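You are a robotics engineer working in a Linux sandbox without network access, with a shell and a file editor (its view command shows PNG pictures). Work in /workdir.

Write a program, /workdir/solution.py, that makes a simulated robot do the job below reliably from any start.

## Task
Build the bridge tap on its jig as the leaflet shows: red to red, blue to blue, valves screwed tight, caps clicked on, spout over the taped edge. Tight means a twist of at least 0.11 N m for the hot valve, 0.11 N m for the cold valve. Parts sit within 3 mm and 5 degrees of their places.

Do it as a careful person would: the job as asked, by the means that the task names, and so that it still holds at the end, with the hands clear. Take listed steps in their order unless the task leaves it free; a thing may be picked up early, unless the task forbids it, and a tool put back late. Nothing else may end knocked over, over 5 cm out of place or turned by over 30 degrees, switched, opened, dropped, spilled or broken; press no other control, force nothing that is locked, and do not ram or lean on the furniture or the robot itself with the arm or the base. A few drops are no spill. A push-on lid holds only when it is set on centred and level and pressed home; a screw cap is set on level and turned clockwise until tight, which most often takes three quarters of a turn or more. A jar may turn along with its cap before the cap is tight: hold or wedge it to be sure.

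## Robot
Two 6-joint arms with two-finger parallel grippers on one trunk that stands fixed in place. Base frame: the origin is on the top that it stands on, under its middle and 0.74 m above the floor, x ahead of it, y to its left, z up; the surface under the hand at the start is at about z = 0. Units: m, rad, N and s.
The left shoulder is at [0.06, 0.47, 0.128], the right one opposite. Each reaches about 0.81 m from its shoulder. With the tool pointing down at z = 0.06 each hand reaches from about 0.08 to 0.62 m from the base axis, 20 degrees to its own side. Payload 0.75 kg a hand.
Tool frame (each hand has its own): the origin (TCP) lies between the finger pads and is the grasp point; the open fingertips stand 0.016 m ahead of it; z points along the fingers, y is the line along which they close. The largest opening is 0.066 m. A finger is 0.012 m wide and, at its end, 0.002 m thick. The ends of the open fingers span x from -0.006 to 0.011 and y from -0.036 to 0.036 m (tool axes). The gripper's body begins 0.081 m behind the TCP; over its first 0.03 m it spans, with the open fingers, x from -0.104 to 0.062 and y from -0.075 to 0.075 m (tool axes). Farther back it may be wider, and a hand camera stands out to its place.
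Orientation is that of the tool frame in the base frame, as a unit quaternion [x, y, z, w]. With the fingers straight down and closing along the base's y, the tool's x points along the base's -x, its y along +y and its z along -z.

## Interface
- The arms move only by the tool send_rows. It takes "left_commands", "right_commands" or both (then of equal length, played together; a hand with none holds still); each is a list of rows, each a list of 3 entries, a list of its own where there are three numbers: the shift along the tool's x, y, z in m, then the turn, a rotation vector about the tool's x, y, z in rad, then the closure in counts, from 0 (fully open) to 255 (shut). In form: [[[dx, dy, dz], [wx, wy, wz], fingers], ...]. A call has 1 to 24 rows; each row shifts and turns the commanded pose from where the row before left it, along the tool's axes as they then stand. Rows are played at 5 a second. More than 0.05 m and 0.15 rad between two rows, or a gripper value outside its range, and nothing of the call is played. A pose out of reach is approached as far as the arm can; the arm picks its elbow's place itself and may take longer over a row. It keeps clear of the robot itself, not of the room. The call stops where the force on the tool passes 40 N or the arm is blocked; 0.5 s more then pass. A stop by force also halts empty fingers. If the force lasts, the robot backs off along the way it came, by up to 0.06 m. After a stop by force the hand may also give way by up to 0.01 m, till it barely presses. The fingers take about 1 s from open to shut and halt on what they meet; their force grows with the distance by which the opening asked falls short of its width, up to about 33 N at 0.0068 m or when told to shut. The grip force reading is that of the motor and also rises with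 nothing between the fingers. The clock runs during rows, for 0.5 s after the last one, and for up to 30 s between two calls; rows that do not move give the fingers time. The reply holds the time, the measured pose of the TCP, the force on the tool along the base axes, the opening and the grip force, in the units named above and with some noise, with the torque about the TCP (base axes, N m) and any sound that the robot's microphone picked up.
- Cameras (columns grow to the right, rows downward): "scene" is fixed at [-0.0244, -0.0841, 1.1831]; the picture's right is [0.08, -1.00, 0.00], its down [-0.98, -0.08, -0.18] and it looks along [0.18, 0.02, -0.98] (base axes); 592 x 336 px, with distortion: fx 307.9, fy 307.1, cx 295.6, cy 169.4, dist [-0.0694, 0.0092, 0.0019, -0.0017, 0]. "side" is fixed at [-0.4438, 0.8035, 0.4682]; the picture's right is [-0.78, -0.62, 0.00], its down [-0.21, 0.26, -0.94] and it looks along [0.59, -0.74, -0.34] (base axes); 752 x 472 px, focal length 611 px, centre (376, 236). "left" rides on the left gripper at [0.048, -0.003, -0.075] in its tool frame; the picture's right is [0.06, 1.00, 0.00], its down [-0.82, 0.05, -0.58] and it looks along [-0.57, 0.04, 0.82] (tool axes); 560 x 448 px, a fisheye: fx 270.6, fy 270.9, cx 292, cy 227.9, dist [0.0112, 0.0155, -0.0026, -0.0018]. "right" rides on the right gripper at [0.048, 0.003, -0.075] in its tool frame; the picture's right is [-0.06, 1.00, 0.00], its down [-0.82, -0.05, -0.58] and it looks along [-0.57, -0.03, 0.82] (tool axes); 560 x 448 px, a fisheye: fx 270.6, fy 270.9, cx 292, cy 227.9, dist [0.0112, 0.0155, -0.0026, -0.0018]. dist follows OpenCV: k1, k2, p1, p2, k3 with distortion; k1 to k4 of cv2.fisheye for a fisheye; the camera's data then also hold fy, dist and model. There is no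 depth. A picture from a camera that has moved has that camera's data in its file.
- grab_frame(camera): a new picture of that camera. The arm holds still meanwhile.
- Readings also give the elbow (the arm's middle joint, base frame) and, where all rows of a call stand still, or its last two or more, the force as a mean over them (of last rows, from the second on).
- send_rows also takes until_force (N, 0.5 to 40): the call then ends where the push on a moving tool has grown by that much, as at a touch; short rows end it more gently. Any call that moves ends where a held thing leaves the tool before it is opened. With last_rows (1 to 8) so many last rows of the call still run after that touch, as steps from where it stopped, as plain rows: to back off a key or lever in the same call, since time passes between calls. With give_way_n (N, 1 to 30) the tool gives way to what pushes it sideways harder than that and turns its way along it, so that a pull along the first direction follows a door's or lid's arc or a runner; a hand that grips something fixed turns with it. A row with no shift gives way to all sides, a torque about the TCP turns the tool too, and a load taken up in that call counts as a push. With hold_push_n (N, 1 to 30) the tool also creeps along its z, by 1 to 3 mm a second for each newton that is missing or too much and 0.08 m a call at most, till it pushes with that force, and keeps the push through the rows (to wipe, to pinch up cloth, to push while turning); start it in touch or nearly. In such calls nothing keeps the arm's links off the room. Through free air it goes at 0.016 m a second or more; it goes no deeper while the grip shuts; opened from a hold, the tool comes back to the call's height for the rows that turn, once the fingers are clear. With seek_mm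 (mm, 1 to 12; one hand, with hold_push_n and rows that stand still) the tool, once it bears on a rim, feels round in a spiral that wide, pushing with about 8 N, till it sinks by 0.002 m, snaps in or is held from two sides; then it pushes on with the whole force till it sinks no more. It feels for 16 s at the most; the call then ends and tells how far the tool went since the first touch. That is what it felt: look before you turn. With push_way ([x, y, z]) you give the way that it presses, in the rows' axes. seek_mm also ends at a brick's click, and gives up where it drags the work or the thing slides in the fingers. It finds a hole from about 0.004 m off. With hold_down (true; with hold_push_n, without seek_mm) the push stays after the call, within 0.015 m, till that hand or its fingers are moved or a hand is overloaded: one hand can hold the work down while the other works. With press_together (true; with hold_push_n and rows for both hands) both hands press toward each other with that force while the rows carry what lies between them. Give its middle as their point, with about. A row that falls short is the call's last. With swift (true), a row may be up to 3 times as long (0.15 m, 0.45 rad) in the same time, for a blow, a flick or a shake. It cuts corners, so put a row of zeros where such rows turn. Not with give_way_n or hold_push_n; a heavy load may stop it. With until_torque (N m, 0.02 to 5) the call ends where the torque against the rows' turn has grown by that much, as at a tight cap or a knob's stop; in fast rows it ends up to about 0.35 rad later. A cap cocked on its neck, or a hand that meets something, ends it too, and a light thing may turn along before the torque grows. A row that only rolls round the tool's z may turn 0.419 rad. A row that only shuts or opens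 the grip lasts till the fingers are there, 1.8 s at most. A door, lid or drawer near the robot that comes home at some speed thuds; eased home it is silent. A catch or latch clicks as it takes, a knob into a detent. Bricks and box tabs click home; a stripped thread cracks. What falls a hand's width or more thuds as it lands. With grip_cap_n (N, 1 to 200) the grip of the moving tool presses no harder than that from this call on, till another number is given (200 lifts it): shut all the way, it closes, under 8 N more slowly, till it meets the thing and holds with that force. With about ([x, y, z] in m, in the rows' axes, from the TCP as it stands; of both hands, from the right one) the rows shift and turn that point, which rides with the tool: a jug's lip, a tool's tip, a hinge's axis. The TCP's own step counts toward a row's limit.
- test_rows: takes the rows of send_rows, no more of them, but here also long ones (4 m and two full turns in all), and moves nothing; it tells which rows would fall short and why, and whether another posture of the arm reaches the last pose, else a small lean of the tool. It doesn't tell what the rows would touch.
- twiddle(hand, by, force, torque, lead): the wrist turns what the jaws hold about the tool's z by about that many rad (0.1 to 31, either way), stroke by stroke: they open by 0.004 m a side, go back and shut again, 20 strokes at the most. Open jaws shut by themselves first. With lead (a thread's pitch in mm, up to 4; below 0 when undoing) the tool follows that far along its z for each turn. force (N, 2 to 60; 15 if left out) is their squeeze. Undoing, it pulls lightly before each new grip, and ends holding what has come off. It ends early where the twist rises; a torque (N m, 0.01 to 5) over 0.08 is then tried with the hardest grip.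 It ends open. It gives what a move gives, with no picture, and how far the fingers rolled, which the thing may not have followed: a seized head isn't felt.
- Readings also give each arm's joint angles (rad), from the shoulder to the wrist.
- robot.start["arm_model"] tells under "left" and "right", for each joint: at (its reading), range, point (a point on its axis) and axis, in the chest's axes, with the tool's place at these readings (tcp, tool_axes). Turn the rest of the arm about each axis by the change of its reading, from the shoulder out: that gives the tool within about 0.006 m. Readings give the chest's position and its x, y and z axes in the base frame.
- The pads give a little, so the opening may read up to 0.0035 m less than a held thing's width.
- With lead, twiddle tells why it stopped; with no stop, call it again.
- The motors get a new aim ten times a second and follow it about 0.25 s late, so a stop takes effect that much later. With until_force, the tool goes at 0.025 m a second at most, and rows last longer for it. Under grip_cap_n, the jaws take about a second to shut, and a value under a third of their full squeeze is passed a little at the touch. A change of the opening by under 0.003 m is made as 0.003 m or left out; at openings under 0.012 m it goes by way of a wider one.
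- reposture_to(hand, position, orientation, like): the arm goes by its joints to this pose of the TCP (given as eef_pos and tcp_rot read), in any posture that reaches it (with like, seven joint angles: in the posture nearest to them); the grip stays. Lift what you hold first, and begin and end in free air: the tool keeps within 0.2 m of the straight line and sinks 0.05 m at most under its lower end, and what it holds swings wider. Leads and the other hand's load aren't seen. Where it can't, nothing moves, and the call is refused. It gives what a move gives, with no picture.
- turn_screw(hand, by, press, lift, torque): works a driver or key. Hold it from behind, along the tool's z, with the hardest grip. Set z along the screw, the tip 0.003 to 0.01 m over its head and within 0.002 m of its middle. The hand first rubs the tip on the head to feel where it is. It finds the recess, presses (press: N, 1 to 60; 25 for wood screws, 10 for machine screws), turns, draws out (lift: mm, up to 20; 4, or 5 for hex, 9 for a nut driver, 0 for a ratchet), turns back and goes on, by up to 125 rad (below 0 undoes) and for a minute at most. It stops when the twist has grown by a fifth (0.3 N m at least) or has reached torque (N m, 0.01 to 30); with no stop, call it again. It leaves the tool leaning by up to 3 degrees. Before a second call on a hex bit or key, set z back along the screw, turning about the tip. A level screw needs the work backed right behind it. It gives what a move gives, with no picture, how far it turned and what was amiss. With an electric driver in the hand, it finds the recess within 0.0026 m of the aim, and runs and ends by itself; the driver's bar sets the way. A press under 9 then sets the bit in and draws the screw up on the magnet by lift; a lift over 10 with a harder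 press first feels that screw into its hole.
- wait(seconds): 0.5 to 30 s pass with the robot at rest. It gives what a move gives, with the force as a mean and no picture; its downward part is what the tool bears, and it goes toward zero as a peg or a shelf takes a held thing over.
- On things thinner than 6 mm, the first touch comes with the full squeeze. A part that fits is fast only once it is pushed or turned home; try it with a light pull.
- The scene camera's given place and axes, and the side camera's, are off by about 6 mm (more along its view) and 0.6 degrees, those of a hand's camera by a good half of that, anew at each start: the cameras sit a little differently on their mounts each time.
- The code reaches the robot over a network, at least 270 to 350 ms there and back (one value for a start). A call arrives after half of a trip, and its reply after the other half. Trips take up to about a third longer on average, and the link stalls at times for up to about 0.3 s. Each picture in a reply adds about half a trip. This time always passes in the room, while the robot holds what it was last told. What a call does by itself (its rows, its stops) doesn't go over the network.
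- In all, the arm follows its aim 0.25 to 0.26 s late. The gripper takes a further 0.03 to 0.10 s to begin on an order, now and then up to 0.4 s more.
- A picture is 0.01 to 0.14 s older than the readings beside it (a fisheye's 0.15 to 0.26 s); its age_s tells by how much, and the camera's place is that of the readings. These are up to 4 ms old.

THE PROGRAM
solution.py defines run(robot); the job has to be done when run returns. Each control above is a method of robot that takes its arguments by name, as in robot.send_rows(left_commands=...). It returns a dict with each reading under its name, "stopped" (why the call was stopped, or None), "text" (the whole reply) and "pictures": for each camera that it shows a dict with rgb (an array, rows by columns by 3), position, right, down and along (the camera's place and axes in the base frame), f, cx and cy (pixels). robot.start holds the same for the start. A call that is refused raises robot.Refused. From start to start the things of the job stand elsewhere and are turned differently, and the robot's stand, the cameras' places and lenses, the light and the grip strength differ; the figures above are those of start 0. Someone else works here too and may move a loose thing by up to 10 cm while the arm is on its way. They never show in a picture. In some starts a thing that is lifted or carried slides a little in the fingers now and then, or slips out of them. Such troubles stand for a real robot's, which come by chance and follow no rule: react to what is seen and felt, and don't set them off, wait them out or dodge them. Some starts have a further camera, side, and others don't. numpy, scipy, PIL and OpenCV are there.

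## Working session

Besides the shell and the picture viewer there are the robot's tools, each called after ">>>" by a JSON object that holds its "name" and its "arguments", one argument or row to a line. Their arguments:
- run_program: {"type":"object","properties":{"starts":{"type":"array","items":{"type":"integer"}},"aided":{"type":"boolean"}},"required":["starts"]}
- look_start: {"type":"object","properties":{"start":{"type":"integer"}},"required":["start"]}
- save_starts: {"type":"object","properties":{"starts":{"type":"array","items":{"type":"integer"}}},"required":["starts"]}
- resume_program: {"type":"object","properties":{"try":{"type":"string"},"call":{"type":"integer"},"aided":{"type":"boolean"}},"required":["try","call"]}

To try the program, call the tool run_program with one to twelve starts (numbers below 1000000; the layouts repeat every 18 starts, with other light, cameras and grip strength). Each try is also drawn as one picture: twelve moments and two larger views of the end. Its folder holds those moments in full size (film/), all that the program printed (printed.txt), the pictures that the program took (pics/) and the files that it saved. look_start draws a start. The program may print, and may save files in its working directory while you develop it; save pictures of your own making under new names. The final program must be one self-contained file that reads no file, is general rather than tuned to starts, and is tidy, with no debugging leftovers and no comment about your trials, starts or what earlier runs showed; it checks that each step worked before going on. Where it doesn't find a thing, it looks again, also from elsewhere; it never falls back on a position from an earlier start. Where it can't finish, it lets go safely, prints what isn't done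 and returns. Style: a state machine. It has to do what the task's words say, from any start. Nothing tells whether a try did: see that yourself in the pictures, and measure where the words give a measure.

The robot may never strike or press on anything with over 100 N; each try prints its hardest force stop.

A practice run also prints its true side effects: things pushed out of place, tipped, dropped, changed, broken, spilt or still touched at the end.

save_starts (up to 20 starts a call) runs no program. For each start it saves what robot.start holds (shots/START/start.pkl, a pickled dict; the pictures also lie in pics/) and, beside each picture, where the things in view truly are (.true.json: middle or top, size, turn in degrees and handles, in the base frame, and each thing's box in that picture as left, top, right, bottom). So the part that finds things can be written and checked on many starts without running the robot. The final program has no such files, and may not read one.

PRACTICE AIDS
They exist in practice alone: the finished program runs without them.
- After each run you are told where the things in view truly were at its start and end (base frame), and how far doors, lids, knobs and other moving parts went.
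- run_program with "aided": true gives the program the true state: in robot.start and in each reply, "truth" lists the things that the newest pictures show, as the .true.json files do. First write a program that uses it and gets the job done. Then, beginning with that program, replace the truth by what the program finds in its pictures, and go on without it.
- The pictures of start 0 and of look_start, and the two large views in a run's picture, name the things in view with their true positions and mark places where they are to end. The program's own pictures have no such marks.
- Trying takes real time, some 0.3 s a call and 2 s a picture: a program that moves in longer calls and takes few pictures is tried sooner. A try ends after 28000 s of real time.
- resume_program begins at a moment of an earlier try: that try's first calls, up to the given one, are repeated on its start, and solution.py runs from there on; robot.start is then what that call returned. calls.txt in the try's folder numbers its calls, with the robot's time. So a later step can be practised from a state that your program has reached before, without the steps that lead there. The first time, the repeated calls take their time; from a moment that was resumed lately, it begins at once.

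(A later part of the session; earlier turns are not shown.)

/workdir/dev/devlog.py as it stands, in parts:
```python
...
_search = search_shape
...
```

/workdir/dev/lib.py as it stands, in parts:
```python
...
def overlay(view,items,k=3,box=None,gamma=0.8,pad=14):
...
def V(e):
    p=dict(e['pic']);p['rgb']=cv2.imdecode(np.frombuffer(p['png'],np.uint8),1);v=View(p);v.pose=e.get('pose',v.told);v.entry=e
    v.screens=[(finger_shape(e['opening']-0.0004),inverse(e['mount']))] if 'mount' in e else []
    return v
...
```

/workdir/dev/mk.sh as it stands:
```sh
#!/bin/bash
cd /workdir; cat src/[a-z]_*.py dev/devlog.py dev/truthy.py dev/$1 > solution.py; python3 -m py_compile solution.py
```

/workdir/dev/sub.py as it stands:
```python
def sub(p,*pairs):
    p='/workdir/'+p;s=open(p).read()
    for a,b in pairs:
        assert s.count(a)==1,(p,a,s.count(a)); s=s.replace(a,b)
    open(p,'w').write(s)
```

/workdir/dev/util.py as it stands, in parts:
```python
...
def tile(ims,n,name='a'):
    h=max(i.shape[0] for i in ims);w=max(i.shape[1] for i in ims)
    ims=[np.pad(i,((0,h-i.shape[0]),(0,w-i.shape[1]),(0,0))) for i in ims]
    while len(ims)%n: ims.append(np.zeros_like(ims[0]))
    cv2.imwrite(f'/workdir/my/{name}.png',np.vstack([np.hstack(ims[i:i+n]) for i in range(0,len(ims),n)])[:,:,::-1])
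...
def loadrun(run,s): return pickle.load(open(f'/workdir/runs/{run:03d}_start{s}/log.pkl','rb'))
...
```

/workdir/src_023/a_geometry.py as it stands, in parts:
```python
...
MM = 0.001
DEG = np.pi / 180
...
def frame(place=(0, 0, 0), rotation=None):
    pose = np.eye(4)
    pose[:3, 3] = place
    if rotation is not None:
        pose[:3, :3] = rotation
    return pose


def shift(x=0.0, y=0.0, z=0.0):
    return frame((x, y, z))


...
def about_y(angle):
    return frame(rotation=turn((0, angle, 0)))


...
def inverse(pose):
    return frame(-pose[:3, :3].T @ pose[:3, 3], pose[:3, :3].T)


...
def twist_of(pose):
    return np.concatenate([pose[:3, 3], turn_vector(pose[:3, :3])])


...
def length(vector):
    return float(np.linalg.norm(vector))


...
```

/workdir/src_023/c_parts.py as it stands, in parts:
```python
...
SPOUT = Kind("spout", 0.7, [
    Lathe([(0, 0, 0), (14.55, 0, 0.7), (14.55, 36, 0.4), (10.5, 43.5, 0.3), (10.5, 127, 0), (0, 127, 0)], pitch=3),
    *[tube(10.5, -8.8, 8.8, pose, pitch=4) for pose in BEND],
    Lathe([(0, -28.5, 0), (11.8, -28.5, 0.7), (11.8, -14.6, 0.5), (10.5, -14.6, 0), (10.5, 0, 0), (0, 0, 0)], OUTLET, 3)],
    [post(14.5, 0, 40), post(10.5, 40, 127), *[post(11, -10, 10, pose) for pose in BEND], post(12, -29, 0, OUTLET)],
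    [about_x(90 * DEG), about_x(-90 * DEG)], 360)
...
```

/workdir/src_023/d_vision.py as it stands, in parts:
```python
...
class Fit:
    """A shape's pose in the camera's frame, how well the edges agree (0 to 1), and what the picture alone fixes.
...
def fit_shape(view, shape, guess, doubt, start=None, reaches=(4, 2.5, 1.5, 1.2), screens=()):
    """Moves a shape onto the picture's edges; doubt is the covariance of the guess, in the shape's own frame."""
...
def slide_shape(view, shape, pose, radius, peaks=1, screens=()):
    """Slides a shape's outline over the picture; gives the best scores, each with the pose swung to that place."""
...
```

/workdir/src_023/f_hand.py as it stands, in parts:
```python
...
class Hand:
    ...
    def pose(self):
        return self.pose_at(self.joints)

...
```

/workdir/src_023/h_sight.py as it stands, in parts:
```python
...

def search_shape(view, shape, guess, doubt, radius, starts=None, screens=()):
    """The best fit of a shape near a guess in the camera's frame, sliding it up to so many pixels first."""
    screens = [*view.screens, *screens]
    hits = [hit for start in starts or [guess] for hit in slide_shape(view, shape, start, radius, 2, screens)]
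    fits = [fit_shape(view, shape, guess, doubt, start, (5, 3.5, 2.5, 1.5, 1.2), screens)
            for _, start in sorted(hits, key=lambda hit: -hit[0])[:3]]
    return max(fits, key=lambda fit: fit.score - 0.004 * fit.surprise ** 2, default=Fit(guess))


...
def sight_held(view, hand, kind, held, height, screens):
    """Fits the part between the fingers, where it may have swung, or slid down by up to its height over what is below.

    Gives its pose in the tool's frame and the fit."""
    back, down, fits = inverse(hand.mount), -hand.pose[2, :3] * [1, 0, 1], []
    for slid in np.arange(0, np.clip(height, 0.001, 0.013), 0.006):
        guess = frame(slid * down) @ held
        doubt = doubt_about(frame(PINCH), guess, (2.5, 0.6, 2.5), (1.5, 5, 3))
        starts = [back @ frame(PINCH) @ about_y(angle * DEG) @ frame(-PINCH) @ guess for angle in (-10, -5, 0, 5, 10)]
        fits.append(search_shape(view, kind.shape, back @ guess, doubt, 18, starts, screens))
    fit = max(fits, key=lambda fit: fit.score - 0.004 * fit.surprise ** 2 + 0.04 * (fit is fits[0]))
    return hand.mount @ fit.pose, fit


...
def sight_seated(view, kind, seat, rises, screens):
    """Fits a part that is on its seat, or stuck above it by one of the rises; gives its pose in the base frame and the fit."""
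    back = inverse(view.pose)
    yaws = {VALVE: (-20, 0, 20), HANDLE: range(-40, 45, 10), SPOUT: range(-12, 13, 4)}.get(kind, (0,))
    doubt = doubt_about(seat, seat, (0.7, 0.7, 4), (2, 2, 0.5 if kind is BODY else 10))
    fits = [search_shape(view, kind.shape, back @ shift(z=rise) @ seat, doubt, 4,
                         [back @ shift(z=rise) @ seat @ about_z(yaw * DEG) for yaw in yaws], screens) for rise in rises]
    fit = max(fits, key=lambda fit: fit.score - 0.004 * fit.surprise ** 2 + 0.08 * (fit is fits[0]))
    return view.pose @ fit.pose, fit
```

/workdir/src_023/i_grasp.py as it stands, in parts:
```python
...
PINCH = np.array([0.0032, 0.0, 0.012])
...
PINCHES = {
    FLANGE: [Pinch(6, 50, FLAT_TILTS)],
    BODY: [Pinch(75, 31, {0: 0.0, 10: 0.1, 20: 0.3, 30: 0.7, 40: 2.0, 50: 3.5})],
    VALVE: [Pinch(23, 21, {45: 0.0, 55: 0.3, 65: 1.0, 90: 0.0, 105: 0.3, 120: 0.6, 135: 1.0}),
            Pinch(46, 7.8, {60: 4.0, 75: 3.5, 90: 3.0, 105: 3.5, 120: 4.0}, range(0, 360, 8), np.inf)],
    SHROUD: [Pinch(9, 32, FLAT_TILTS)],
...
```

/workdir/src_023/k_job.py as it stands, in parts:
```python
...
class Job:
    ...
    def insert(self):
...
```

View /workdir/my/a.png

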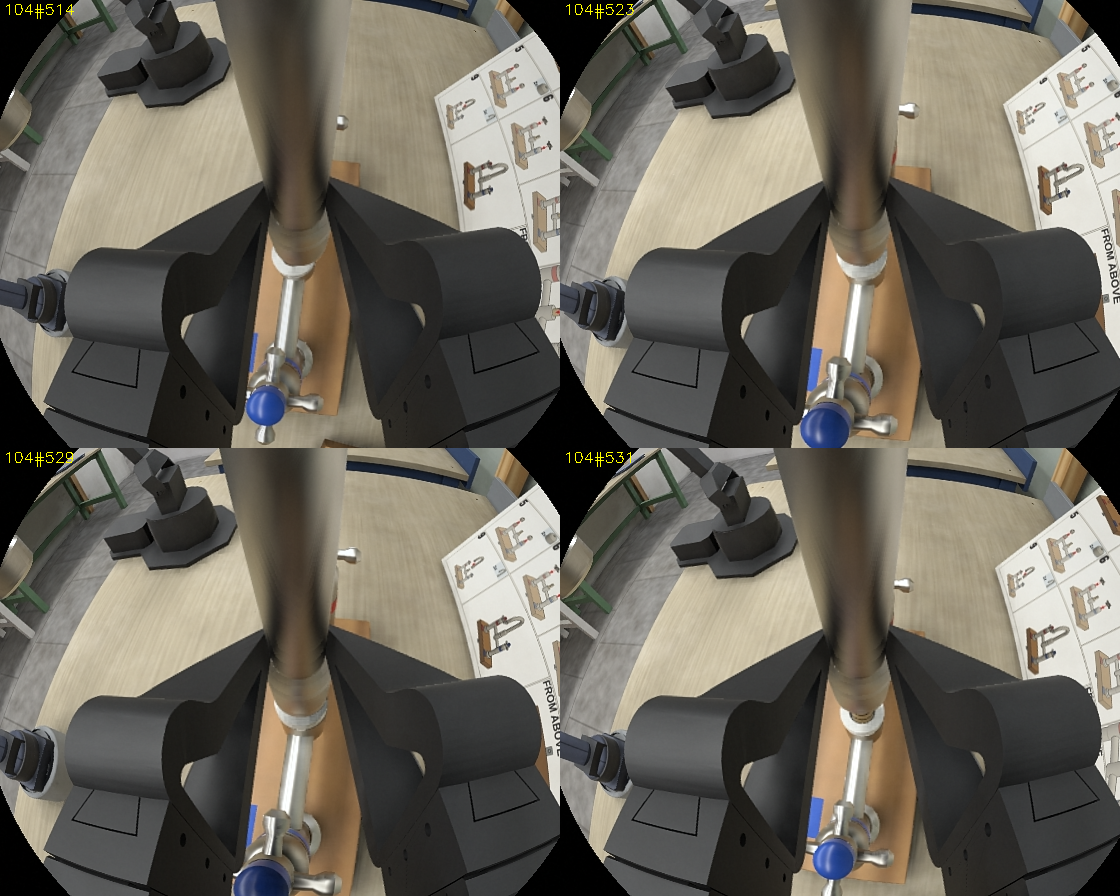

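```bash
cd /workdir && cat src/d_vision.py | sed -n 60,200p; cat > dev/s1.py <<'E'
from lib import *
L=loadrun(23,104)['log'];E={e['n']:e for e in L}
ims=[]
for n in (514,531,601,630):
    e=E[n];v=V(e);f0=e['fits'][0];back=inverse(e['mount']);guess=e['mount']@f0['guess']
    print(n,'was',f0['score'],'lean of fit',twist_of(inverse(v.pose@f0['pose']))[3:]/DEG, 'held',twist_of(e['mount']@f0['pose'])*[1e3,1e3,1e3,57.3,57.3,57.3])
    res=[]
    for a in np.arange(-10,10.1,2.5):
        for s in (0,3):
            st=back@frame(PINCH)@about_y(a*DEG)@frame(-PINCH)@guess@shift(z=-s*MM)
            f=fit_shape(v,SPOUT.shape,f0['guess'],f0['doubt'],st,(5,3.5,2.5,1.5,1.2),v.screens)
            d=twist_of(inverse(f0['guess'])@f.pose)*[1e3,1e3,1e3,57.3,57.3,57.3];res.append((f.score,f))
            if s==0: print('  ',a,round(f.score,2),f.count,round(f.surprise,1),d.round(1))
    if n in(514,630):
        ims+=[overlay(v,[(SPOUT.shape,f0['pose'],v.screens)],2,box=[190,0,420,310]),overlay(v,[(SPOUT.shape,max(res,key=lambda r:r[0])[1].pose,v.screens)],2,box=[190,0,420,310])]
tile(ims,4)
E
cd dev; python3 s1.py
```

```text
        index = np.rint(pixels).astype(int)
        return self.usable[index[..., 1].clip(0, self.height - 1), index[..., 0].clip(0, self.width - 1)]

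    def sample(self, image, pixels):
        pixels = pixels.astype(np.float32)
        return cv2.remap(image, pixels[..., 0], pixels[..., 1], cv2.INTER_LINEAR, borderMode=cv2.BORDER_REPLICATE)

    def pixels_of(self, points):
        """Pixels of points in the base frame."""
        return self.project(apply(inverse(self.pose), points))

    def shows(self, points):
        """Which points in the base frame are in the picture and not behind the fingers."""
        shown = self.sees(self.pixels_of(points))
        for screen, place in self.screens:
            back = inverse(self.pose @ place)
            shown &= ~screen.hides(apply(back, points), apply(back, self.pose[:3, 3]))
        return shown

    def pixel_size(self, point):
        return length(point - self.pose[:3, 3]) / self.focal[0]

    @cached_property
    def responses(self):
        """How much each pixel looks like an edge, for each of a few directions."""
        gx, gy = (cv2.Scharr(self.tones, -1, *order, scale=1 / 32) for order in ((1, 0), (0, 1)))
        xx, xy, yy = (gx * gx).sum(2), (gx * gy).sum(2), (gy * gy).sum(2)
        angles = np.arange(DIRECTIONS) * np.pi / DIRECTIONS
        across = [np.sqrt(np.maximum(c * c * xx + 2 * c * s * xy + s * s * yy, 0))
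                  for c, s in zip(np.cos(angles).tolist(), np.sin(angles).tolist())]
        clear = [np.maximum(across[i] - across[(i + DIRECTIONS // 2) % DIRECTIONS], 0) ** 2 for i in range(DIRECTIONS)]
        return [np.where(self.usable, level / (level + (1.5 * EDGE_FLOOR) ** 2), np.float32(0.2)) for level in clear]

    @cached_property
    def sharp(self):
        """The pixels that lie on clear edges."""
        return (np.max(self.responses, axis=0) > 0.7).astype(np.float32)

    def tint(self, points):
        """How red (above 0) or blue (below 0) the most coloured of some points in the base frame are."""
        red, green, blue = self.sample(self.colour, self.pixels_of(points)[None])[0].T
        weight = self.shows(points) / (red + green + blue + 1e-3)
        return float(np.sort((red - green) * weight)[-3].clip(0) - np.sort((blue - green) * weight)[-3].clip(0))


class Contour:
    """The edge points of a shape that a view should show, with the shape at a pose in the camera's frame."""

    def __init__(self, view, shape, pose, screens=()):
        rows = shape.visible_edges(inverse(pose)[:3, 3])
        seen = apply(pose, rows[:, :3])
        pixels = view.project(seen)
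        tangent = view.project(seen + 1e-4 * rows[:, 3:6] @ pose[:3, :3].T) - pixels
        scale = 1e-4 * view.focal[0] / np.linalg.norm(seen, axis=1)
        keep = view.sees(pixels) & (np.linalg.norm(tangent, axis=1) > 0.15 * scale)
        self.share = keep.sum() / max(len(keep), 1)
        for screen, place in screens:
            back = inverse(place)
            lifted = apply(back @ pose, rows[:, :3] + GAP * rows[:, 6:9])
            keep[keep] = ~screen.hides(lifted[keep], back[:3, 3])
        self.points, self.pixels, self.weights = rows[keep, :3], pixels[keep], rows[keep, 9]
        self.tangents = unit(tangent[keep])
        self.normals = self.tangents[:, ::-1] * [1, -1]

    def nearest_edges(self, view, reach):
        """For each point, the offset of the likeliest edge across it and how clear that edge is (0 to 1)."""
        steps = np.arange(-np.ceil(reach) - 1.5, np.ceil(reach) + 1.75, 0.5)
        line = self.pixels[:, None] + steps[:, None] * self.normals[:, None]
        left, middle, right = (view.sample(view.tones, line + k * self.tangents[:, None]) for k in (-1, 0, 1))
        tones = (left + middle + right) / 3
        across = np.linalg.norm(tones[:, 2:] - tones[:, :-2], axis=2)
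        along = np.linalg.norm(right - left, axis=2)[:, 1:-1] / 2
        before, here, after = across[:, :-2], across[:, 1:-1], across[:, 2:]
        offsets = steps[2:-2] + 0.25 * (before - after) / np.minimum(before - 2 * here + after, -1e-9)
        clear = np.maximum(here - along[:, 1:-1], 0)
        level = clear ** 2 / (clear ** 2 + EDGE_FLOOR ** 2) * (here >= before) * (here > after) * view.sees(line[:, 2:-2])
        offsets = np.where(level > 0, offsets, reach)
        best = (level * (clear + 1e-9) ** 0.25 * np.exp(-np.square(offsets / reach))).argmax(1)
        index = np.arange(len(best))
        return offsets[index, best], level[index, best]


class Fit:
    """A shape's pose in the camera's frame, how well the edges agree (0 to 1), and what the picture alone fixes.

    The evidence grows with each edge point that agrees, so it can be compared between poses that show different edges."""

    def __init__(self, pose, score=0.0, count=0, information=None, surprise=0.0, evidence=0.0):
        self.pose, self.score, self.count, self.surprise, self.evidence = pose, score, count, surprise, evidence
        self.information = np.zeros((6, 6)) if information is None else information


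def fit_shape(view, shape, guess, doubt, start=None, reaches=(4, 2.5, 1.5, 1.2), screens=()):
    """Moves a shape onto the picture's edges; doubt is the covariance of the guess, in the shape's own frame."""
    pose = guess if start is None else start
    prior = np.linalg.inv(doubt)
    for reach in reaches:
        contour = Contour(view, shape, pose, screens)
        if len(contour.points) < 12:
            return Fit(pose)
        offsets, level = contour.nearest_edges(view, reach)
        seen = apply(pose, contour.points)
        slope = np.stack([((view.project(seen + 1e-5 * axis) - contour.pixels) * contour.normals).sum(1) / 1e-5
                          for axis in pose[:3, :3].T], 1)
        jacobian = np.hstack([slope, np.cross(contour.points, slope)])
        strayed = twist_of(inverse(guess) @ pose)
        step = np.zeros(6)
        for width in (1.0, 0.6, 0.4, 0.4):
            error = offsets - jacobian @ step
            weights = contour.weights * level / (1 + np.square(error / (width * reach))) ** 2
            information = (jacobian.T * weights) @ jacobian
            step = np.linalg.solve(information + prior, (jacobian.T * weights) @ offsets - prior @ strayed)
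        pose = pose @ nudge(step)
    agree = level * np.exp(-0.5 * np.square((offsets - jacobian @ step) / 0.7))
    strayed = twist_of(inverse(guess) @ pose)
    return Fit(pose, float(agree @ contour.weights / contour.weights.sum()), len(agree), information,
               float(np.sqrt(strayed @ prior @ strayed)), float((agree - 0.45) @ contour.weights))


def slide_shape(view, shape, pose, radius, peaks=1, screens=()):
    """Slides a shape's outline over the picture; gives the best scores, each with the pose swung to that place."""
    contour = Contour(view, shape, pose, screens)
    if len(contour.points) < 12:
        return []
    radius = int(radius)
    total = np.zeros((2 * radius + 1, 2 * radius + 1), np.float32)
    bins = np.rint(np.arctan2(contour.normals[:, 1], contour.normals[:, 0]) / np.pi * DIRECTIONS).astype(int) % DIRECTIONS
    chosen = np.unique(np.linspace(0, len(bins) - 1, 160).astype(int))
    for i in chosen:
        x, y = np.rint(contour.pixels[i]).tolist()
        total += float(contour.weights[i]) * cv2.getRectSubPix(view.responses[bins[i]], total.shape, (x, y))
    total /= contour.weights[chosen].sum()
    middle = contour.pixels.mean(0)
    found = []
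    for _ in range(peaks):
        y, x = np.unravel_index(total.argmax(), total.shape)
        old, new = view.ray(np.array([middle, middle + [x - radius, y - radius]]))
        found.append((float(total[y, x]), frame(rotation=turn(np.cross(old, new))) @ pose))
        total[max(y - 3, 0):y + 4, max(x - 3, 0):x + 4] = 0
    return found
514 was 0.5781699703838049 lean of fit [ -2.379   9.358 179.629] held [ -39.862    0.257   39.584 -100.233   84.448  -58.191]
   -10.0 0.33 99 1.9 [-2.3  8.3  1.   8.6  2.5  0.7]
   -7.5 0.47 100 1.4 [-1.7  4.8  0.1  6.4  2.   0.9]
   -5.0 0.56 98 0.5 [ 0.1  1.3 -0.7  1.9 -0.1 -0.1]
   -2.5 0.66 96 0.6 [ 0.2  1.1 -0.4  0.8 -0.6 -0.3]
   0.0 0.67 96 0.6 [ 0.2  1.1 -0.4  0.7 -0.6 -0.4]
   2.5 0.66 95 0.6 [ 0.2  1.1 -0.   0.7 -0.6 -0.3]
   5.0 0.47 104 1.1 [ 0.2  0.6 -0.1 -2.1 -0.5 -0.1]
   7.5 0.23 101 1.6 [ 1.5 -6.6  1.9 -6.7 -1.5  0.4]
   10.0 0.19 107 2.1 [ 1.6 -8.6  2.6 -8.8 -1.7  0.6]
531 was 0.6002713515018941 lean of fit [   1.001   -1.226 -179.737] held [-39.008   0.502  38.876 -99.43   83.564 -60.202]
   -10.0 0.22 105 2.3 [-0.4  9.3 -0.7  9.9  1.  -0.4]
   -7.5 0.28 98 1.1 [-0.2  3.6 -0.7  3.1  0.6 -0.1]
   -5.0 0.56 94 0.5 [-0.1 -1.3 -0.1 -1.1  0.4  0. ]
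   -2.5 0.62 93 0.6 [ 0.2 -2.  -0.7 -2.3 -0.1 -0.2]
   0.0 0.57 92 0.6 [ 0.2 -2.  -0.7 -2.4 -0.2 -0.3]
   2.5 0.58 90 0.7 [ 0.1 -1.7  0.8 -2.6 -0.3  0.4]
   5.0 0.6 90 0.7 [ 0.2 -1.7  0.8 -2.6 -0.3  0.4]
   7.5 0.63 85 1.3 [ 0.2 -1.8  0.6 -4.2 -1.  -0.3]
   10.0 0.63 86 1.3 [ 0.2 -1.8  0.6 -4.2 -1.1 -0.3]
601 was 0.5916783095725053 lean of fit [  0.792  -5.205 179.809] held [-41.54    0.966  32.7   -90.46   79.66  -65.339]
   -10.0 0.23 106 2.2 [-2.3  9.   1.7  7.2  2.   0.1]
   -7.5 0.38 100 0.7 [-0.4  1.  -0.5 -0.5  0.3 -0.2]
   -5.0 0.54 99 0.9 [-0.4 -0.9 -0.5 -1.7  0.3 -1. ]
   -2.5 0.54 98 1.0 [-0.  -1.9 -0.7 -2.7 -0.1 -1.1]
   0.0 0.55 98 0.8 [-0.1 -1.5  0.9 -1.9  0.2 -0.9]
   2.5 0.57 98 0.9 [-0.1 -1.7  0.7 -2.2  0.1 -1. ]
   5.0 0.6 94 0.9 [ 0.1 -2.   0.4 -3.7 -0.5 -0.2]
   7.5 0.58 96 0.7 [ 0.  -1.8  0.8 -3.  -0.2  0.2]
   10.0 0.57 96 0.7 [ 0.  -1.8  0.9 -2.8 -0.1  0.3]
630 was 0.6936635224933922 lean of fit [  -2.023    8.031 -178.818] held [-42.974   0.505  35.121 -96.067  81.141 -61.357]
   -10.0 0.31 100 1.4 [-1.6  5.8  0.1  4.4  1.6 -0.5]
   -7.5 0.47 93 1.5 [-1.8  3.5  2.   2.6  1.7 -1. ]
   -5.0 0.49 98 1.2 [-1.3  2.1  1.6  2.   1.4 -0.9]
   -2.5 0.6 97 1.3 [ 0.1 -1.6  0.2 -1.2  0.2 -1.7]
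   0.0 0.6 96 0.5 [ 0.1 -1.7  0.2 -1.8  0.  -0.3]
   2.5 0.6 96 0.5 [ 0.1 -1.7  0.3 -1.6  0.1 -0.2]
   5.0 0.6 96 0.5 [ 0.1 -1.7  0.2 -1.8 -0.  -0.3]
   7.5 0.75 97 2.1 [ 0.3 -2.4 -0.4 -6.3 -1.6 -0.5]
   10.0 0.74 95 2.1 [ 0.3 -2.1  0.3 -6.2 -1.6 -0.5]
```

View /workdir/my/a.png

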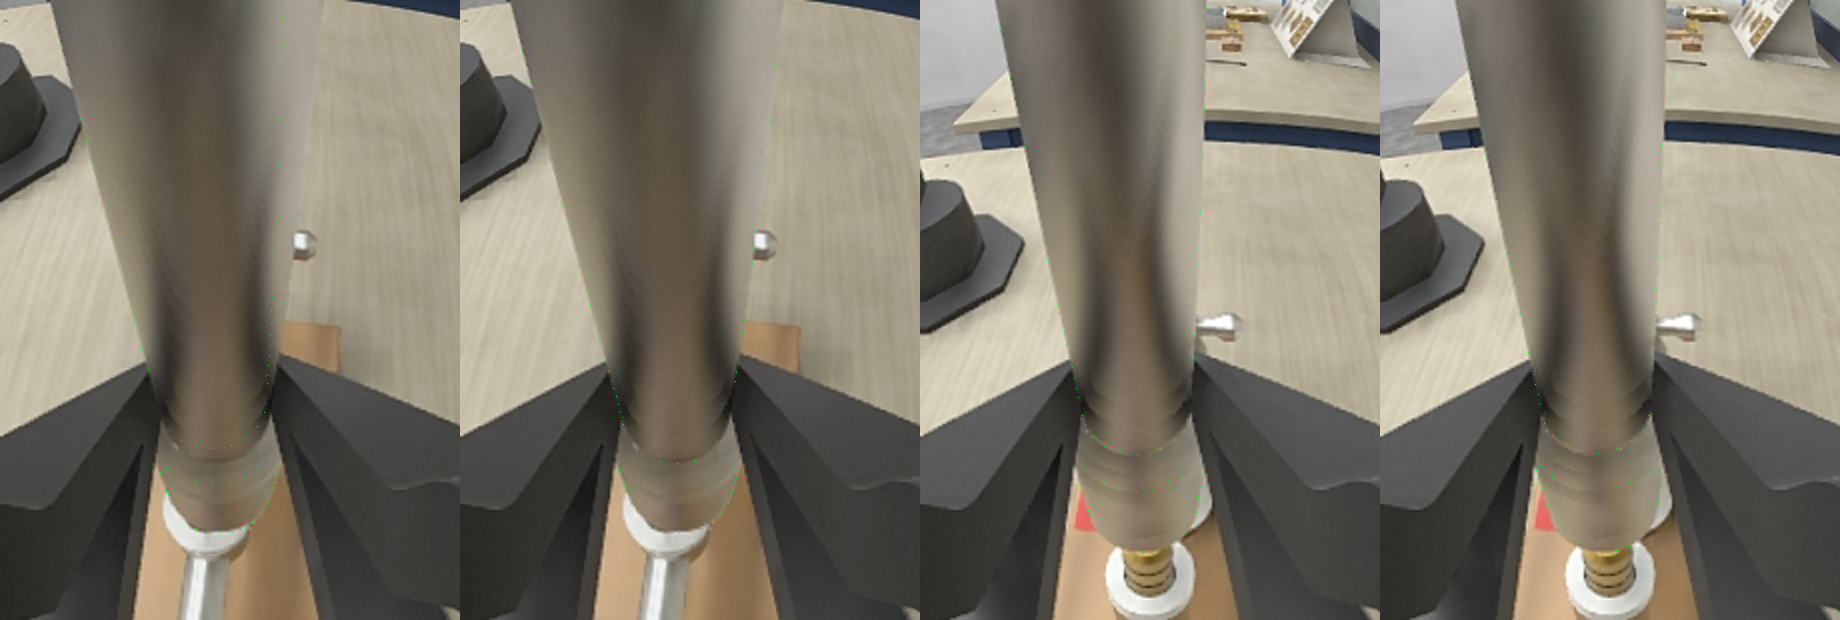

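```bash
cd /workdir && grep -h -A1 "plan:spout" runs/022_*/trace.txt runs/023_*/trace.txt | grep tilt | awk '{print $1,$3}' | sort | uniq -c; cat > dev/s2.py <<'E'
from lib import *
import sys
KN={k.name:k for k in PINCHES}
run=int(sys.argv[1]);tot=0;t0=time.time();cpu=0
for d in sorted(_g.glob(f'/workdir/runs/{run:03d}_*')) if 0 else sorted(glob.glob(f'/workdir/runs/{run:03d}_*')):
    s=int(d.split('start')[1]);L=loadrun(run,s)['log']
    for e in L:
        if e['kind']!='pic' or e['tag'].split(':')[0] not in('align','set_down') or not e['fits']: continue
        f0=e['fits'][0]
        if f0['name'] not in KN: continue
        v=V(e);kind=KN[f0['name']];back=inverse(e['mount']);guess=e['mount']@f0['guess'];tot+=1
        w=lambda f:f.score-0.004*f.surprise**2
        starts=[back@frame(PINCH)@about_y(a*DEG)@frame(-PINCH)@guess for a in (-10,-5,0,5,10)]
        old=search_shape(v,kind.shape,f0['guess'],f0['doubt'],18,starts)
        t=time.process_time()
        new=max([fit_shape(v,kind.shape,f0['guess'],f0['doubt'],st,(5,3.5,2.5,1.5,1.2),v.screens) for st in starts],key=w);cpu+=time.process_time()-t
        dd=twist_of(inverse(old.pose)@new.pose)*[1e3,1e3,1e3,57.3,57.3,57.3]
        if w(new)>w(old) and (length(dd[:3])>0.8 or length(dd[3:5])>1.5):
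            print(s,e['n'],kind.name,'old %.2f sur %.1f new %.2f sur %.1f'%(old.score,old.surprise,new.score,new.surprise),dd.round(1),flush=True)
print(tot,'cpu per picture',cpu/tot)
E
cd dev; (python3 s2.py 22 > /tmp/a22.txt 2>&1 &); python3 s2.py 23; sleep 10; cat /tmp/a22.txt
```

```text
      2 right 45
     16 right 55
      5 right 55f
101 334 valve old 0.57 sur 0.7 new 0.59 sur 0.8 [-1.  -0.1  0.8 -0.  -1.4  0.6]
104 514 spout old 0.58 sur 1.6 new 0.67 sur 0.6 [ 0.3 -0.6 -0.7 -3.7 -1.7 -0.1]
104 531 spout old 0.60 sur 0.6 new 0.63 sur 1.3 [ 0.   0.   1.2 -2.1 -1.  -0.2]
104 586 spout old 0.56 sur 1.4 new 0.57 sur 1.3 [ 0.2 -0.5 -1.5 -0.5 -0.2 -0.2]
104 601 spout old 0.59 sur 0.8 new 0.60 sur 0.9 [-0.1  0.4  1.1 -0.2 -0.1 -0.2]
104 614 spout old 0.60 sur 0.7 new 0.74 sur 2.4 [ 0.1 -0.3 -0.  -4.2 -1.4  1.8]
104 630 spout old 0.69 sur 2.4 new 0.74 sur 2.1 [-0.1  0.5  1.9  0.2  0.   1.5]
186 cpu per picture 0.04105574123118271
183 cpu per picture 0.03906977912568304
```

```bash
cd /workdir && grep -n "surprise" src/*.py | cut -c1-170; python3 - <<'E'
import sys;sys.path.insert(0,'dev')
from sub import sub
sub('src/d_vision.py',('''        self.information = np.zeros((6, 6)) if information is None else information
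''','''        self.information = np.zeros((6, 6)) if information is None else information
        self.worth = score - 0.004 * surprise ** 2
'''))
sub('src/h_sight.py',('''def search_shape(view, shape, guess, doubt, radius, starts=None, screens=()):
    """The best fit of a shape near a guess in the camera's frame, sliding it up to so many pixels first."""
    screens = [*view.screens, *screens]
    hits = [hit for start in starts or [guess] for hit in slide_shape(view, shape, start, radius, 2, screens)]
    fits = [fit_shape(view, shape, guess, doubt, start, (5, 3.5, 2.5, 1.5, 1.2), screens)
            for _, start in sorted(hits, key=lambda hit: -hit[0])[:3]]
    return max(fits, key=lambda fit: fit.score - 0.004 * fit.surprise ** 2, default=Fit(guess))
''','''def search_shape(view, shape, guess, doubt, radius, starts=None, screens=(), unslid=()):
    """The best fit of a shape near a guess in the camera's frame, sliding the starts up to so many pixels first."""
    screens = [*view.screens, *screens]
    hits = [hit for start in starts or [guess] for hit in slide_shape(view, shape, start, radius, 2, screens)]
    slid = [start for _, start in sorted(hits, key=lambda hit: -hit[0])[:3]]
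    fits = [fit_shape(view, shape, guess, doubt, start, (5, 3.5, 2.5, 1.5, 1.2), screens) for start in (*slid, *unslid)]
    return max(fits, key=lambda fit: fit.worth, default=Fit(guess))
'''),('''doubt, 18, starts, screens))
    fit = max(fits, key=lambda fit: fit.score - 0.004 * fit.surprise ** 2 + 0.04 * (fit is fits[0]))
''','''doubt, 18, starts, screens, starts))
    fit = max(fits, key=lambda fit: fit.worth + 0.04 * (fit is fits[0]))
'''),('''fit.score - 0.004 * fit.surprise ** 2 + 0.08''','''fit.worth + 0.08'''))
sub('dev/devlog.py',('def search_shape(view, shape, guess, doubt, radius, starts=None, screens=()):\n    f = _search(view, shape, guess, doubt, radius, starts, screens)','def search_shape(view, shape, guess, doubt, radius, starts=None, screens=(), unslid=()):\n    f = _search(view, shape, guess, doubt, radius, starts, screens, unslid)'))
E
grep -n "surprise" src/*.py | cut -c1-170
```

```text
src/d_vision.py:147:    def __init__(self, pose, score=0.0, count=0, information=None, surprise=0.0, evidence=0.0):
src/d_vision.py:148:        self.pose, self.score, self.count, self.surprise, self.evidence = pose, score, count, surprise, evidence
src/h_sight.py:17:    return max(fits, key=lambda fit: fit.score - 0.004 * fit.surprise ** 2, default=Fit(guess))
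src/h_sight.py:49:    fit = max(fits, key=lambda fit: fit.score - 0.004 * fit.surprise ** 2 + 0.04 * (fit is fits[0]))
src/h_sight.py:67:    fit = max(fits, key=lambda fit: fit.score - 0.004 * fit.surprise ** 2 + 0.08 * (fit is fits[0]))
src/d_vision.py:147:    def __init__(self, pose, score=0.0, count=0, information=None, surprise=0.0, evidence=0.0):
src/d_vision.py:148:        self.pose, self.score, self.count, self.surprise, self.evidence = pose, score, count, surprise, evidence
src/d_vision.py:150:        self.worth = score - 0.004 * surprise ** 2
```

```bash
cd /workdir && cat src/a_geometry.py src/b_shapes.py; sed -n 1,60p src/d_vision.py; cat src/g_calibration.py
```

```text
from functools import cached_property

import cv2
import numpy as np
from scipy.spatial import ConvexHull
from scipy.spatial.transform import Rotation

MM = 0.001
DEG = np.pi / 180
UP = np.array([0.0, 0.0, 1.0])


# ---------------------------------------------------------------- rigid motions

def turn(vector):
    return cv2.Rodrigues(np.asarray(vector, float))[0]


def turn_vector(rotation):
    return Rotation.from_matrix(rotation).as_rotvec()


def frame(place=(0, 0, 0), rotation=None):
    pose = np.eye(4)
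    pose[:3, 3] = place
    if rotation is not None:
        pose[:3, :3] = rotation
    return pose


def shift(x=0.0, y=0.0, z=0.0):
    return frame((x, y, z))


def about_x(angle):
    return frame(rotation=turn((angle, 0, 0)))


def about_y(angle):
    return frame(rotation=turn((0, angle, 0)))


def about_z(angle):
    return frame(rotation=turn((0, 0, angle)))


def inverse(pose):
    return frame(-pose[:3, :3].T @ pose[:3, 3], pose[:3, :3].T)


def apply(pose, points):
    return np.asarray(points, float) @ pose[:3, :3].T + pose[:3, 3]


def nudge(twist):
    """The pose of a twist: three shifts, then a rotation vector."""
    return frame(twist[:3], turn(twist[3:]))


def twist_of(pose):
    return np.concatenate([pose[:3, 3], turn_vector(pose[:3, :3])])


def carry(pose):
    """The matrix that rewrites a twist from a pose's own frame into its parent's."""
    rotation = pose[:3, :3]
    matrix = np.zeros((6, 6))
    matrix[:3, :3] = matrix[3:, 3:] = rotation
    matrix[:3, 3:] = np.cross(pose[:3, 3], rotation.T).T
    return matrix


def spread(shifts, turns):
    """A covariance from standard deviations in mm and degrees."""
    return np.diag(np.concatenate([np.ones(3) * shifts * MM, np.ones(3) * turns * DEG]) ** 2)


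def unit(vector):
    vector = np.asarray(vector, float)
    return vector / np.maximum(np.linalg.norm(vector, axis=-1, keepdims=True), 1e-12)


def length(vector):
    return float(np.linalg.norm(vector))


def wrap(angle, period=2 * np.pi):
    return (angle + period / 2) % period - period / 2


def angle_between(a, b):
    return float(np.arccos(np.clip(unit(a) @ unit(b), -1, 1)))


def grid(xs, ys, pitch):
    return np.array([(x, y, 0.0) for x in np.arange(xs[0], xs[1] + MM, pitch) for y in np.arange(ys[0], ys[1] + MM, pitch)])


def heading(pose):
    return float(np.arctan2(pose[1, 0], pose[0, 0]))


def lean_of(pose):
    return angle_between(pose[:3, 2], UP)


def spin_of(pose):
    """The turn about z of a pose that may lean a little."""
    return float(np.arctan2(pose[1, 0] - pose[0, 1], pose[0, 0] + pose[1, 1]))


# ---------------------------------------------------------------- solids and their visible edges

GAP = 0.15 * MM


class Lathe:
    """A solid of revolution. Its outline runs from the foot outward and up, as (radius, height, edge weight) in mm.

    A weight below 0 marks a smooth bend, which shows only where the line of sight grazes it."""

    def __init__(self, outline, pose=None, pitch=2.0, side=1.0):
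        outline = np.array(outline, float)
        self.pose = np.eye(4) if pose is None else pose
        self.side = side
        radius, height = outline[:, 0] * MM, outline[:, 1] * MM
        self.r, self.z, self.dr, self.dz = radius[:-1], height[:-1], np.diff(radius), np.diff(height)
        self.normal = unit(np.stack([self.dz, -self.dr], 1))
        padded = np.vstack([self.normal[:1], self.normal, self.normal[-1:]])
        corner = unit(padded[:-1] + padded[1:])
        rims = []
        for i in np.nonzero(outline[:, 2])[0]:
            count = max(12, 4 * int(1.5 * outline[i, 0] / pitch + 0.37))
            angle = (np.arange(count) + 0.5) * 2 * np.pi / count
            out = np.stack([np.cos(angle), np.sin(angle), 0 * angle], 1)
            rims.append(np.column_stack([out * radius[i] + UP * height[i], np.cross(UP, out),
                                         out * corner[i, 0] + UP * corner[i, 1], np.full(count, outline[i, 2]),
                                         *[out * face[0] + UP * face[1] for face in padded[i:i + 2]]]))
        self.rims = np.vstack(rims) if rims else np.zeros((0, 16))
        counts = (np.hypot(self.dr, self.dz) / (pitch * MM) + 0.37).astype(int) * (self.dz > 1e-9)
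        self.band = np.repeat(np.arange(len(counts)), counts)
        self.along = np.concatenate([(np.arange(n) + 0.5) / max(n, 1) for n in counts])

    def edges(self, eye):
        """Rows of point, tangent, outward direction and weight: the rims, and the flanks as seen from the eye."""
        i = self.band
        r, z = self.r[i] + self.along * self.dr[i], self.z[i] + self.along * self.dz[i]
        nr, nz = self.normal[i].T
        cosine = (r - nz / nr * (eye[2] - z)) / max(np.hypot(eye[0], eye[1]), 1e-9)
        rims, sight = self.rims[:, :10].copy(), eye - self.rims[:, :3]
        grazed = (self.rims[:, 10:13] * sight).sum(1) * (self.rims[:, 13:] * sight).sum(1) < 0
        rims[grazed, 9] = np.abs(rims[grazed, 9])
        rows = [rims]
        for sign in (1, -1):
            angle = np.arctan2(eye[1], eye[0]) + sign * np.arccos(np.clip(cosine, -1, 1))
            c, s = np.cos(angle), np.sin(angle)
            rows.append(np.column_stack([r * c, r * s, z, -nz * c, -nz * s, nr, nr * c, nr * s, nz,
                                         self.side * (np.abs(cosine) < 0.95)]))
        return np.vstack(rows)

    def hides(self, points, eye):
        d = eye - points
        flat = np.abs(self.dz) < 1e-9
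        dd, pd = (d[:, :2] ** 2).sum(1)[:, None], (points[:, :2] * d[:, :2]).sum(1)[:, None]
        pp = (points[:, :2] ** 2).sum(1)[:, None]
        pz, dz = points[:, 2:], np.where(np.abs(d[:, 2:]) < 1e-9, 1e-9, d[:, 2:])
        t = (self.z[flat] - pz) / dz
        share = (np.sqrt(np.maximum(pp + 2 * pd * t + dd * t * t, 0)) - self.r[flat]) / self.dr[flat]
        hit = ((t > 0) & (t < 1) & (share >= 0) & (share <= 1)).any(1)
        slope = self.dr[~flat] / self.dz[~flat]
        r0, r1 = self.r[~flat] + slope * (pz - self.z[~flat]), slope * dz
        a, b, c = dd - r1 * r1 + 1e-15, pd - r0 * r1, pp - r0 * r0
        square = b * b - a * c
        for sign in (1, -1):
            t = (-b + sign * np.sqrt(np.maximum(square, 0))) / a
            share = (pz + t * dz - self.z[~flat]) / self.dz[~flat]
            hit |= ((square > 0) & (t > 0) & (t < 1) & (share >= 0) & (share <= 1)).any(1)
        return hit


class Block:
    """The convex hull of some corners (mm), with those of its edges that show, as (corner, corner, weight)."""

    def __init__(self, corners, lines, pose=None, pitch=2.0):
        self.pose = np.eye(4) if pose is None else pose
        self.corners = np.array(corners, float) * MM
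        planes = ConvexHull(self.corners).equations
        planes = planes[np.unique(planes.round(6), axis=0, return_index=True)[1]]
        self.normals, self.limits = planes[:, :3], -planes[:, 3]
        rows = []
        for i, j, weight in lines:
            start, end = self.corners[i], self.corners[j]
            depth = self.limits - self.normals @ (start + end) / 2
            way = unit(self.normals[depth < depth.min() + 1e-5].sum(0))
            count = int(length(end - start) / (pitch * MM) + 0.37) if weight else 0
            rows += [[*(start + (end - start) * (k + 0.5) / count), *unit(end - start), *way, weight] for k in range(count)]
        self.rows = np.array(rows).reshape(-1, 10)

    def edges(self, eye):
        return self.rows.copy()

    def hides(self, points, eye):
        rate = (eye - points) @ self.normals.T + 1e-15
        t = (self.limits - points @ self.normals.T) / rate
        return np.where(rate < 0, t, 0).max(1).clip(0) < np.where(rate > 0, t, 1).min(1).clip(None, 1) - 1e-9


def prism(corners, low, high, pose=None, pitch=2.0, weights=(1, 1, 1), top=None):
    """A polygon drawn from one height to another; the weights are those of its foot, side and top edges."""
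    n = len(corners)
    lines = [line for i in range(n) for line in ((i, (i + 1) % n, weights[0]), (i, n + i, weights[1]),
                                                 (n + i, n + (i + 1) % n, weights[2]))]
    return Block([(*c, low) for c in corners] + [(*c, high) for c in top or corners], lines, pose, pitch)


def rectangle(x, y, wide, deep):
    return [(x - wide / 2, y - deep / 2), (x + wide / 2, y - deep / 2), (x + wide / 2, y + deep / 2),
            (x - wide / 2, y + deep / 2)]


class Shape:
    """Solids that move as one."""

    def __init__(self, solids):
        self.solids = [(solid, solid.pose, inverse(solid.pose)) for solid in solids]

    def joined(self, other, pose):
        both = Shape([])
        both.solids = self.solids + [(solid, pose @ place, back @ inverse(pose)) for solid, place, back in other.solids]
        return both

    def edges(self, eye):
        parts = []
        for solid, place, back in self.solids:
            rows = solid.edges(apply(back, eye))
            rows[:, :9] = (rows[:, :9].reshape(-1, 3) @ place[:3, :3].T).reshape(-1, 9)
            rows[:, :3] += place[:3, 3]
            parts.append(rows)
        return np.vstack(parts)

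    def hides(self, points, eye):
        hidden = np.zeros(len(points), bool)
        for solid, _, back in self.solids:
            hidden[~hidden] = solid.hides(apply(back, points[~hidden]), apply(back, eye))
        return hidden

    def visible_edges(self, eye):
        rows = self.edges(eye)
        rows = rows[rows[:, 9] > 0]
        return rows[~self.hides(rows[:, :3] + GAP * rows[:, 6:9], eye)]


def box(x, y, z, pose=np.eye(4)):
    """An obstacle that spans these ranges (mm) in a frame."""
    low, high = np.array([x, y, z], float).T * MM
    return pose @ frame((low + high) / 2), (high - low) / 2, False


def post(radius, low, high, pose=np.eye(4)):
    """A round obstacle (mm) about a frame's z."""
    return pose @ shift(z=(low + high) / 2 * MM), np.array([radius, radius, (high - low) / 2]) * MM, True


# ---------------------------------------------------------------- pictures, and fitting shapes to them

EDGE_FLOOR = 0.014
DIRECTIONS = 8


class View:
    """One picture with its lens."""

    def __init__(self, picture):
        self.rgb = np.ascontiguousarray(picture["rgb"])
        self.height, self.width = self.rgb.shape[:2]
        self.focal = np.array([picture["f"], picture.get("fy", picture["f"])], float)
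        self.centre = np.array([picture["cx"], picture["cy"]], float)
        self.fisheye = picture.get("model") == "fisheye"
        self.dist = np.array(picture.get("dist", np.zeros(5)), float)
        axes = np.array([picture["right"], picture["down"], picture["along"]], float).T
        self.told = frame(picture["position"], Rotation.from_matrix(axes).as_matrix())
        self.pose = self.told
        pixels = self.rgb[::4, ::4].reshape(-1, 3)
        self.ground = np.median(pixels[pixels[:, 1] >= np.percentile(pixels[:, 1], 50)], axis=0).astype(np.float32) + 1
        self.colour = cv2.GaussianBlur(self.rgb.astype(np.float32), (0, 0), 0.7) / self.ground
        red, green, blue = cv2.split(self.colour)
        self.tones = cv2.merge([(red + 2 * green + blue) / 4, 1.2 * (red - green), 0.7 * (green - blue)])
        rows, columns = np.mgrid[:self.height, :self.width]
        self.usable = (np.minimum(rows, self.height - 1 - rows) > 2) & (np.minimum(columns, self.width - 1 - columns) > 2)
        if self.fisheye:
            self.usable &= np.hypot(columns - self.centre[0], rows - self.centre[1]) < 285
        self.screens = []

    def project(self, points):
        """Pixels of points in the camera's frame."""
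        k = self.dist
        if self.fisheye:
            r = np.maximum(np.hypot(points[..., 0], points[..., 1]), 1e-12)
            t = np.arctan2(r, points[..., 2])
            tt = t * t
            plane = points[..., :2] * (t * (1 + tt * (k[0] + tt * (k[1] + tt * (k[2] + tt * k[3])))) / r)[..., None]
        else:
            x, y = np.moveaxis(points[..., :2] / np.maximum(points[..., 2:], 1e-3), -1, 0)
            rr = np.minimum(x * x + y * y, 3)
            gain = 1 + rr * (k[0] + rr * (k[1] + rr * k[4]))
            plane = np.stack([x * gain + 2 * k[2] * x * y + k[3] * (rr + 2 * x * x),
                              y * gain + 2 * k[3] * x * y + k[2] * (rr + 2 * y * y)], -1)
        return plane * self.focal + self.centre

    def ray(self, pixel):
        """The direction of a pixel in the camera's frame."""
        wanted = (np.asarray(pixel, float) - self.centre) / self.focal
        guess = wanted.copy()
        for _ in range(6):
            size = np.maximum(np.linalg.norm(guess, axis=-1, keepdims=True), 1e-9)
            way = np.concatenate([guess, size / np.tan(size) if self.fisheye else np.ones_like(size)], -1)
            guess = guess + wanted - (self.project(way) - self.centre) / self.focal
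        return unit(way)

    def sees(self, pixels):
        index = np.rint(pixels).astype(int)


# ---------------------------------------------------------------- calibration on the jig

def root_of(information):
    values, vectors = np.linalg.eigh(information)
    return (vectors * np.sqrt(np.maximum(values, 0))).T


def loosened(information, slack):
    """An information matrix with some covariance added."""
    return np.linalg.inv(np.linalg.inv(information + np.linalg.inv(spread(100, 30))) + slack)


class Calibration:
    """Finds the jig's place and each arm's errors from the pictures in which the jig and the fingers were fitted."""

    def __init__(self, hands, jig):
        self.hands, self.first_guess, self.jig = hands, jig, jig
        self.sightings = {hand: [] for hand in hands}
        self.mounts = {hand: [] for hand in hands}
        self.values = np.zeros(3 + 18 * len(hands))
        self.spreads = np.concatenate([[0.015, 0.015, 0.05]] + [ERROR_SPREAD] * len(hands))

    def add_fingers(self, hand, view):
        shape, guess = finger_shape(view.opening), inverse(hand.mount)
        moves = [shift(x * MM, y * MM, z * MM) for x in (-4, 0, 4) for y in (-4, 0, 4) for z in range(-12, 13, 4)]
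        start = max((hit for move in moves for hit in slide_shape(view, shape, move @ guess, 6)), key=lambda hit: hit[0])[1]
        doubt = carry(hand.mount) @ spread(5, 0.3) @ carry(hand.mount).T
        fit = fit_shape(view, shape, guess, doubt, start, (6, 4, 3, 2, 1.5))
        if fit.score > 0.7:
            self.mounts[hand].append((inverse(fit.pose), root_of(loosened(fit.information, spread(0.5, 0.3)))))

    def add_jig(self, hand, view, shape):
        guess = inverse(view.pose) @ self.jig
        rolls, depths, radius = ((-9, -6, -3, 0, 3, 6, 9), (-24, -12, 0, 12, 24), 60) if len(self.sightings[hand]) < 2 \
            else ((-2, 0, 2), (-10, 0, 10), 30)
        hits = [hit for roll in rolls for depth in depths
                for hit in slide_shape(view, shape, about_z(roll * DEG) @ shift(z=depth * MM) @ guess, radius, 1, view.screens)]
        fits = [fit_shape(view, shape, start, spread(30, 5), None, (9, 7, 5, 4, 3, 2, 1.5), view.screens)
                for _, start in sorted(hits, key=lambda hit: -hit[0])[:3]]
        fit = max(fits, key=lambda fit: fit.score, default=Fit(guess))
        if fit.score > 0.68 and fit.count > 90:
            self.sightings[hand].append((view.joints, fit.pose, root_of(loosened(fit.information, spread(0.3, 0.08)))))
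            self.solve()
        return fit

    def residuals(self, hand, place, errors):
        jig = shift(place[0], place[1]) @ self.first_guess @ about_z(place[2])
        rows = [root @ twist_of(inverse(hand.camera_at(joints, errors) @ seen) @ jig)
                for joints, seen, root in self.sightings[hand]]
        rows += [root @ twist_of(mount @ inverse(hand.given_mount @ nudge(errors[6:12]))) for mount, root in self.mounts[hand]]
        return np.array(rows).reshape(-1, 6)

    def solve(self):
        for _ in range(3):
            matrix, vector = np.diag(self.spreads ** -2), -self.values / self.spreads ** 2
            for k, hand in enumerate(self.hands):
                index = np.r_[0:3, 3 + 18 * k:21 + 18 * k]
                values = self.values[index]
                rows = self.residuals(hand, values[:3], values[3:])
                slopes = np.stack([(self.residuals(hand, v[:3], v[3:]) - rows).ravel() / 1e-6
                                   for v in values + 1e-6 * np.eye(21)], 1)
                misfit = np.square(rows).sum(1)
                weights = np.repeat(1 / (1 + misfit / (20 + 3 * np.median(misfit))), 6) if len(rows) else np.zeros(0)
                matrix[np.ix_(index, index)] += (slopes.T * weights) @ slopes
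                vector[index] -= (slopes.T * weights) @ rows.ravel()
            self.values = self.values + np.linalg.solve(matrix, vector)
        self.jig = shift(*self.values[:2]) @ self.first_guess @ about_z(self.values[2])
        for k, hand in enumerate(self.hands):
            hand.errors = self.values[3 + 18 * k:21 + 18 * k].copy()
```

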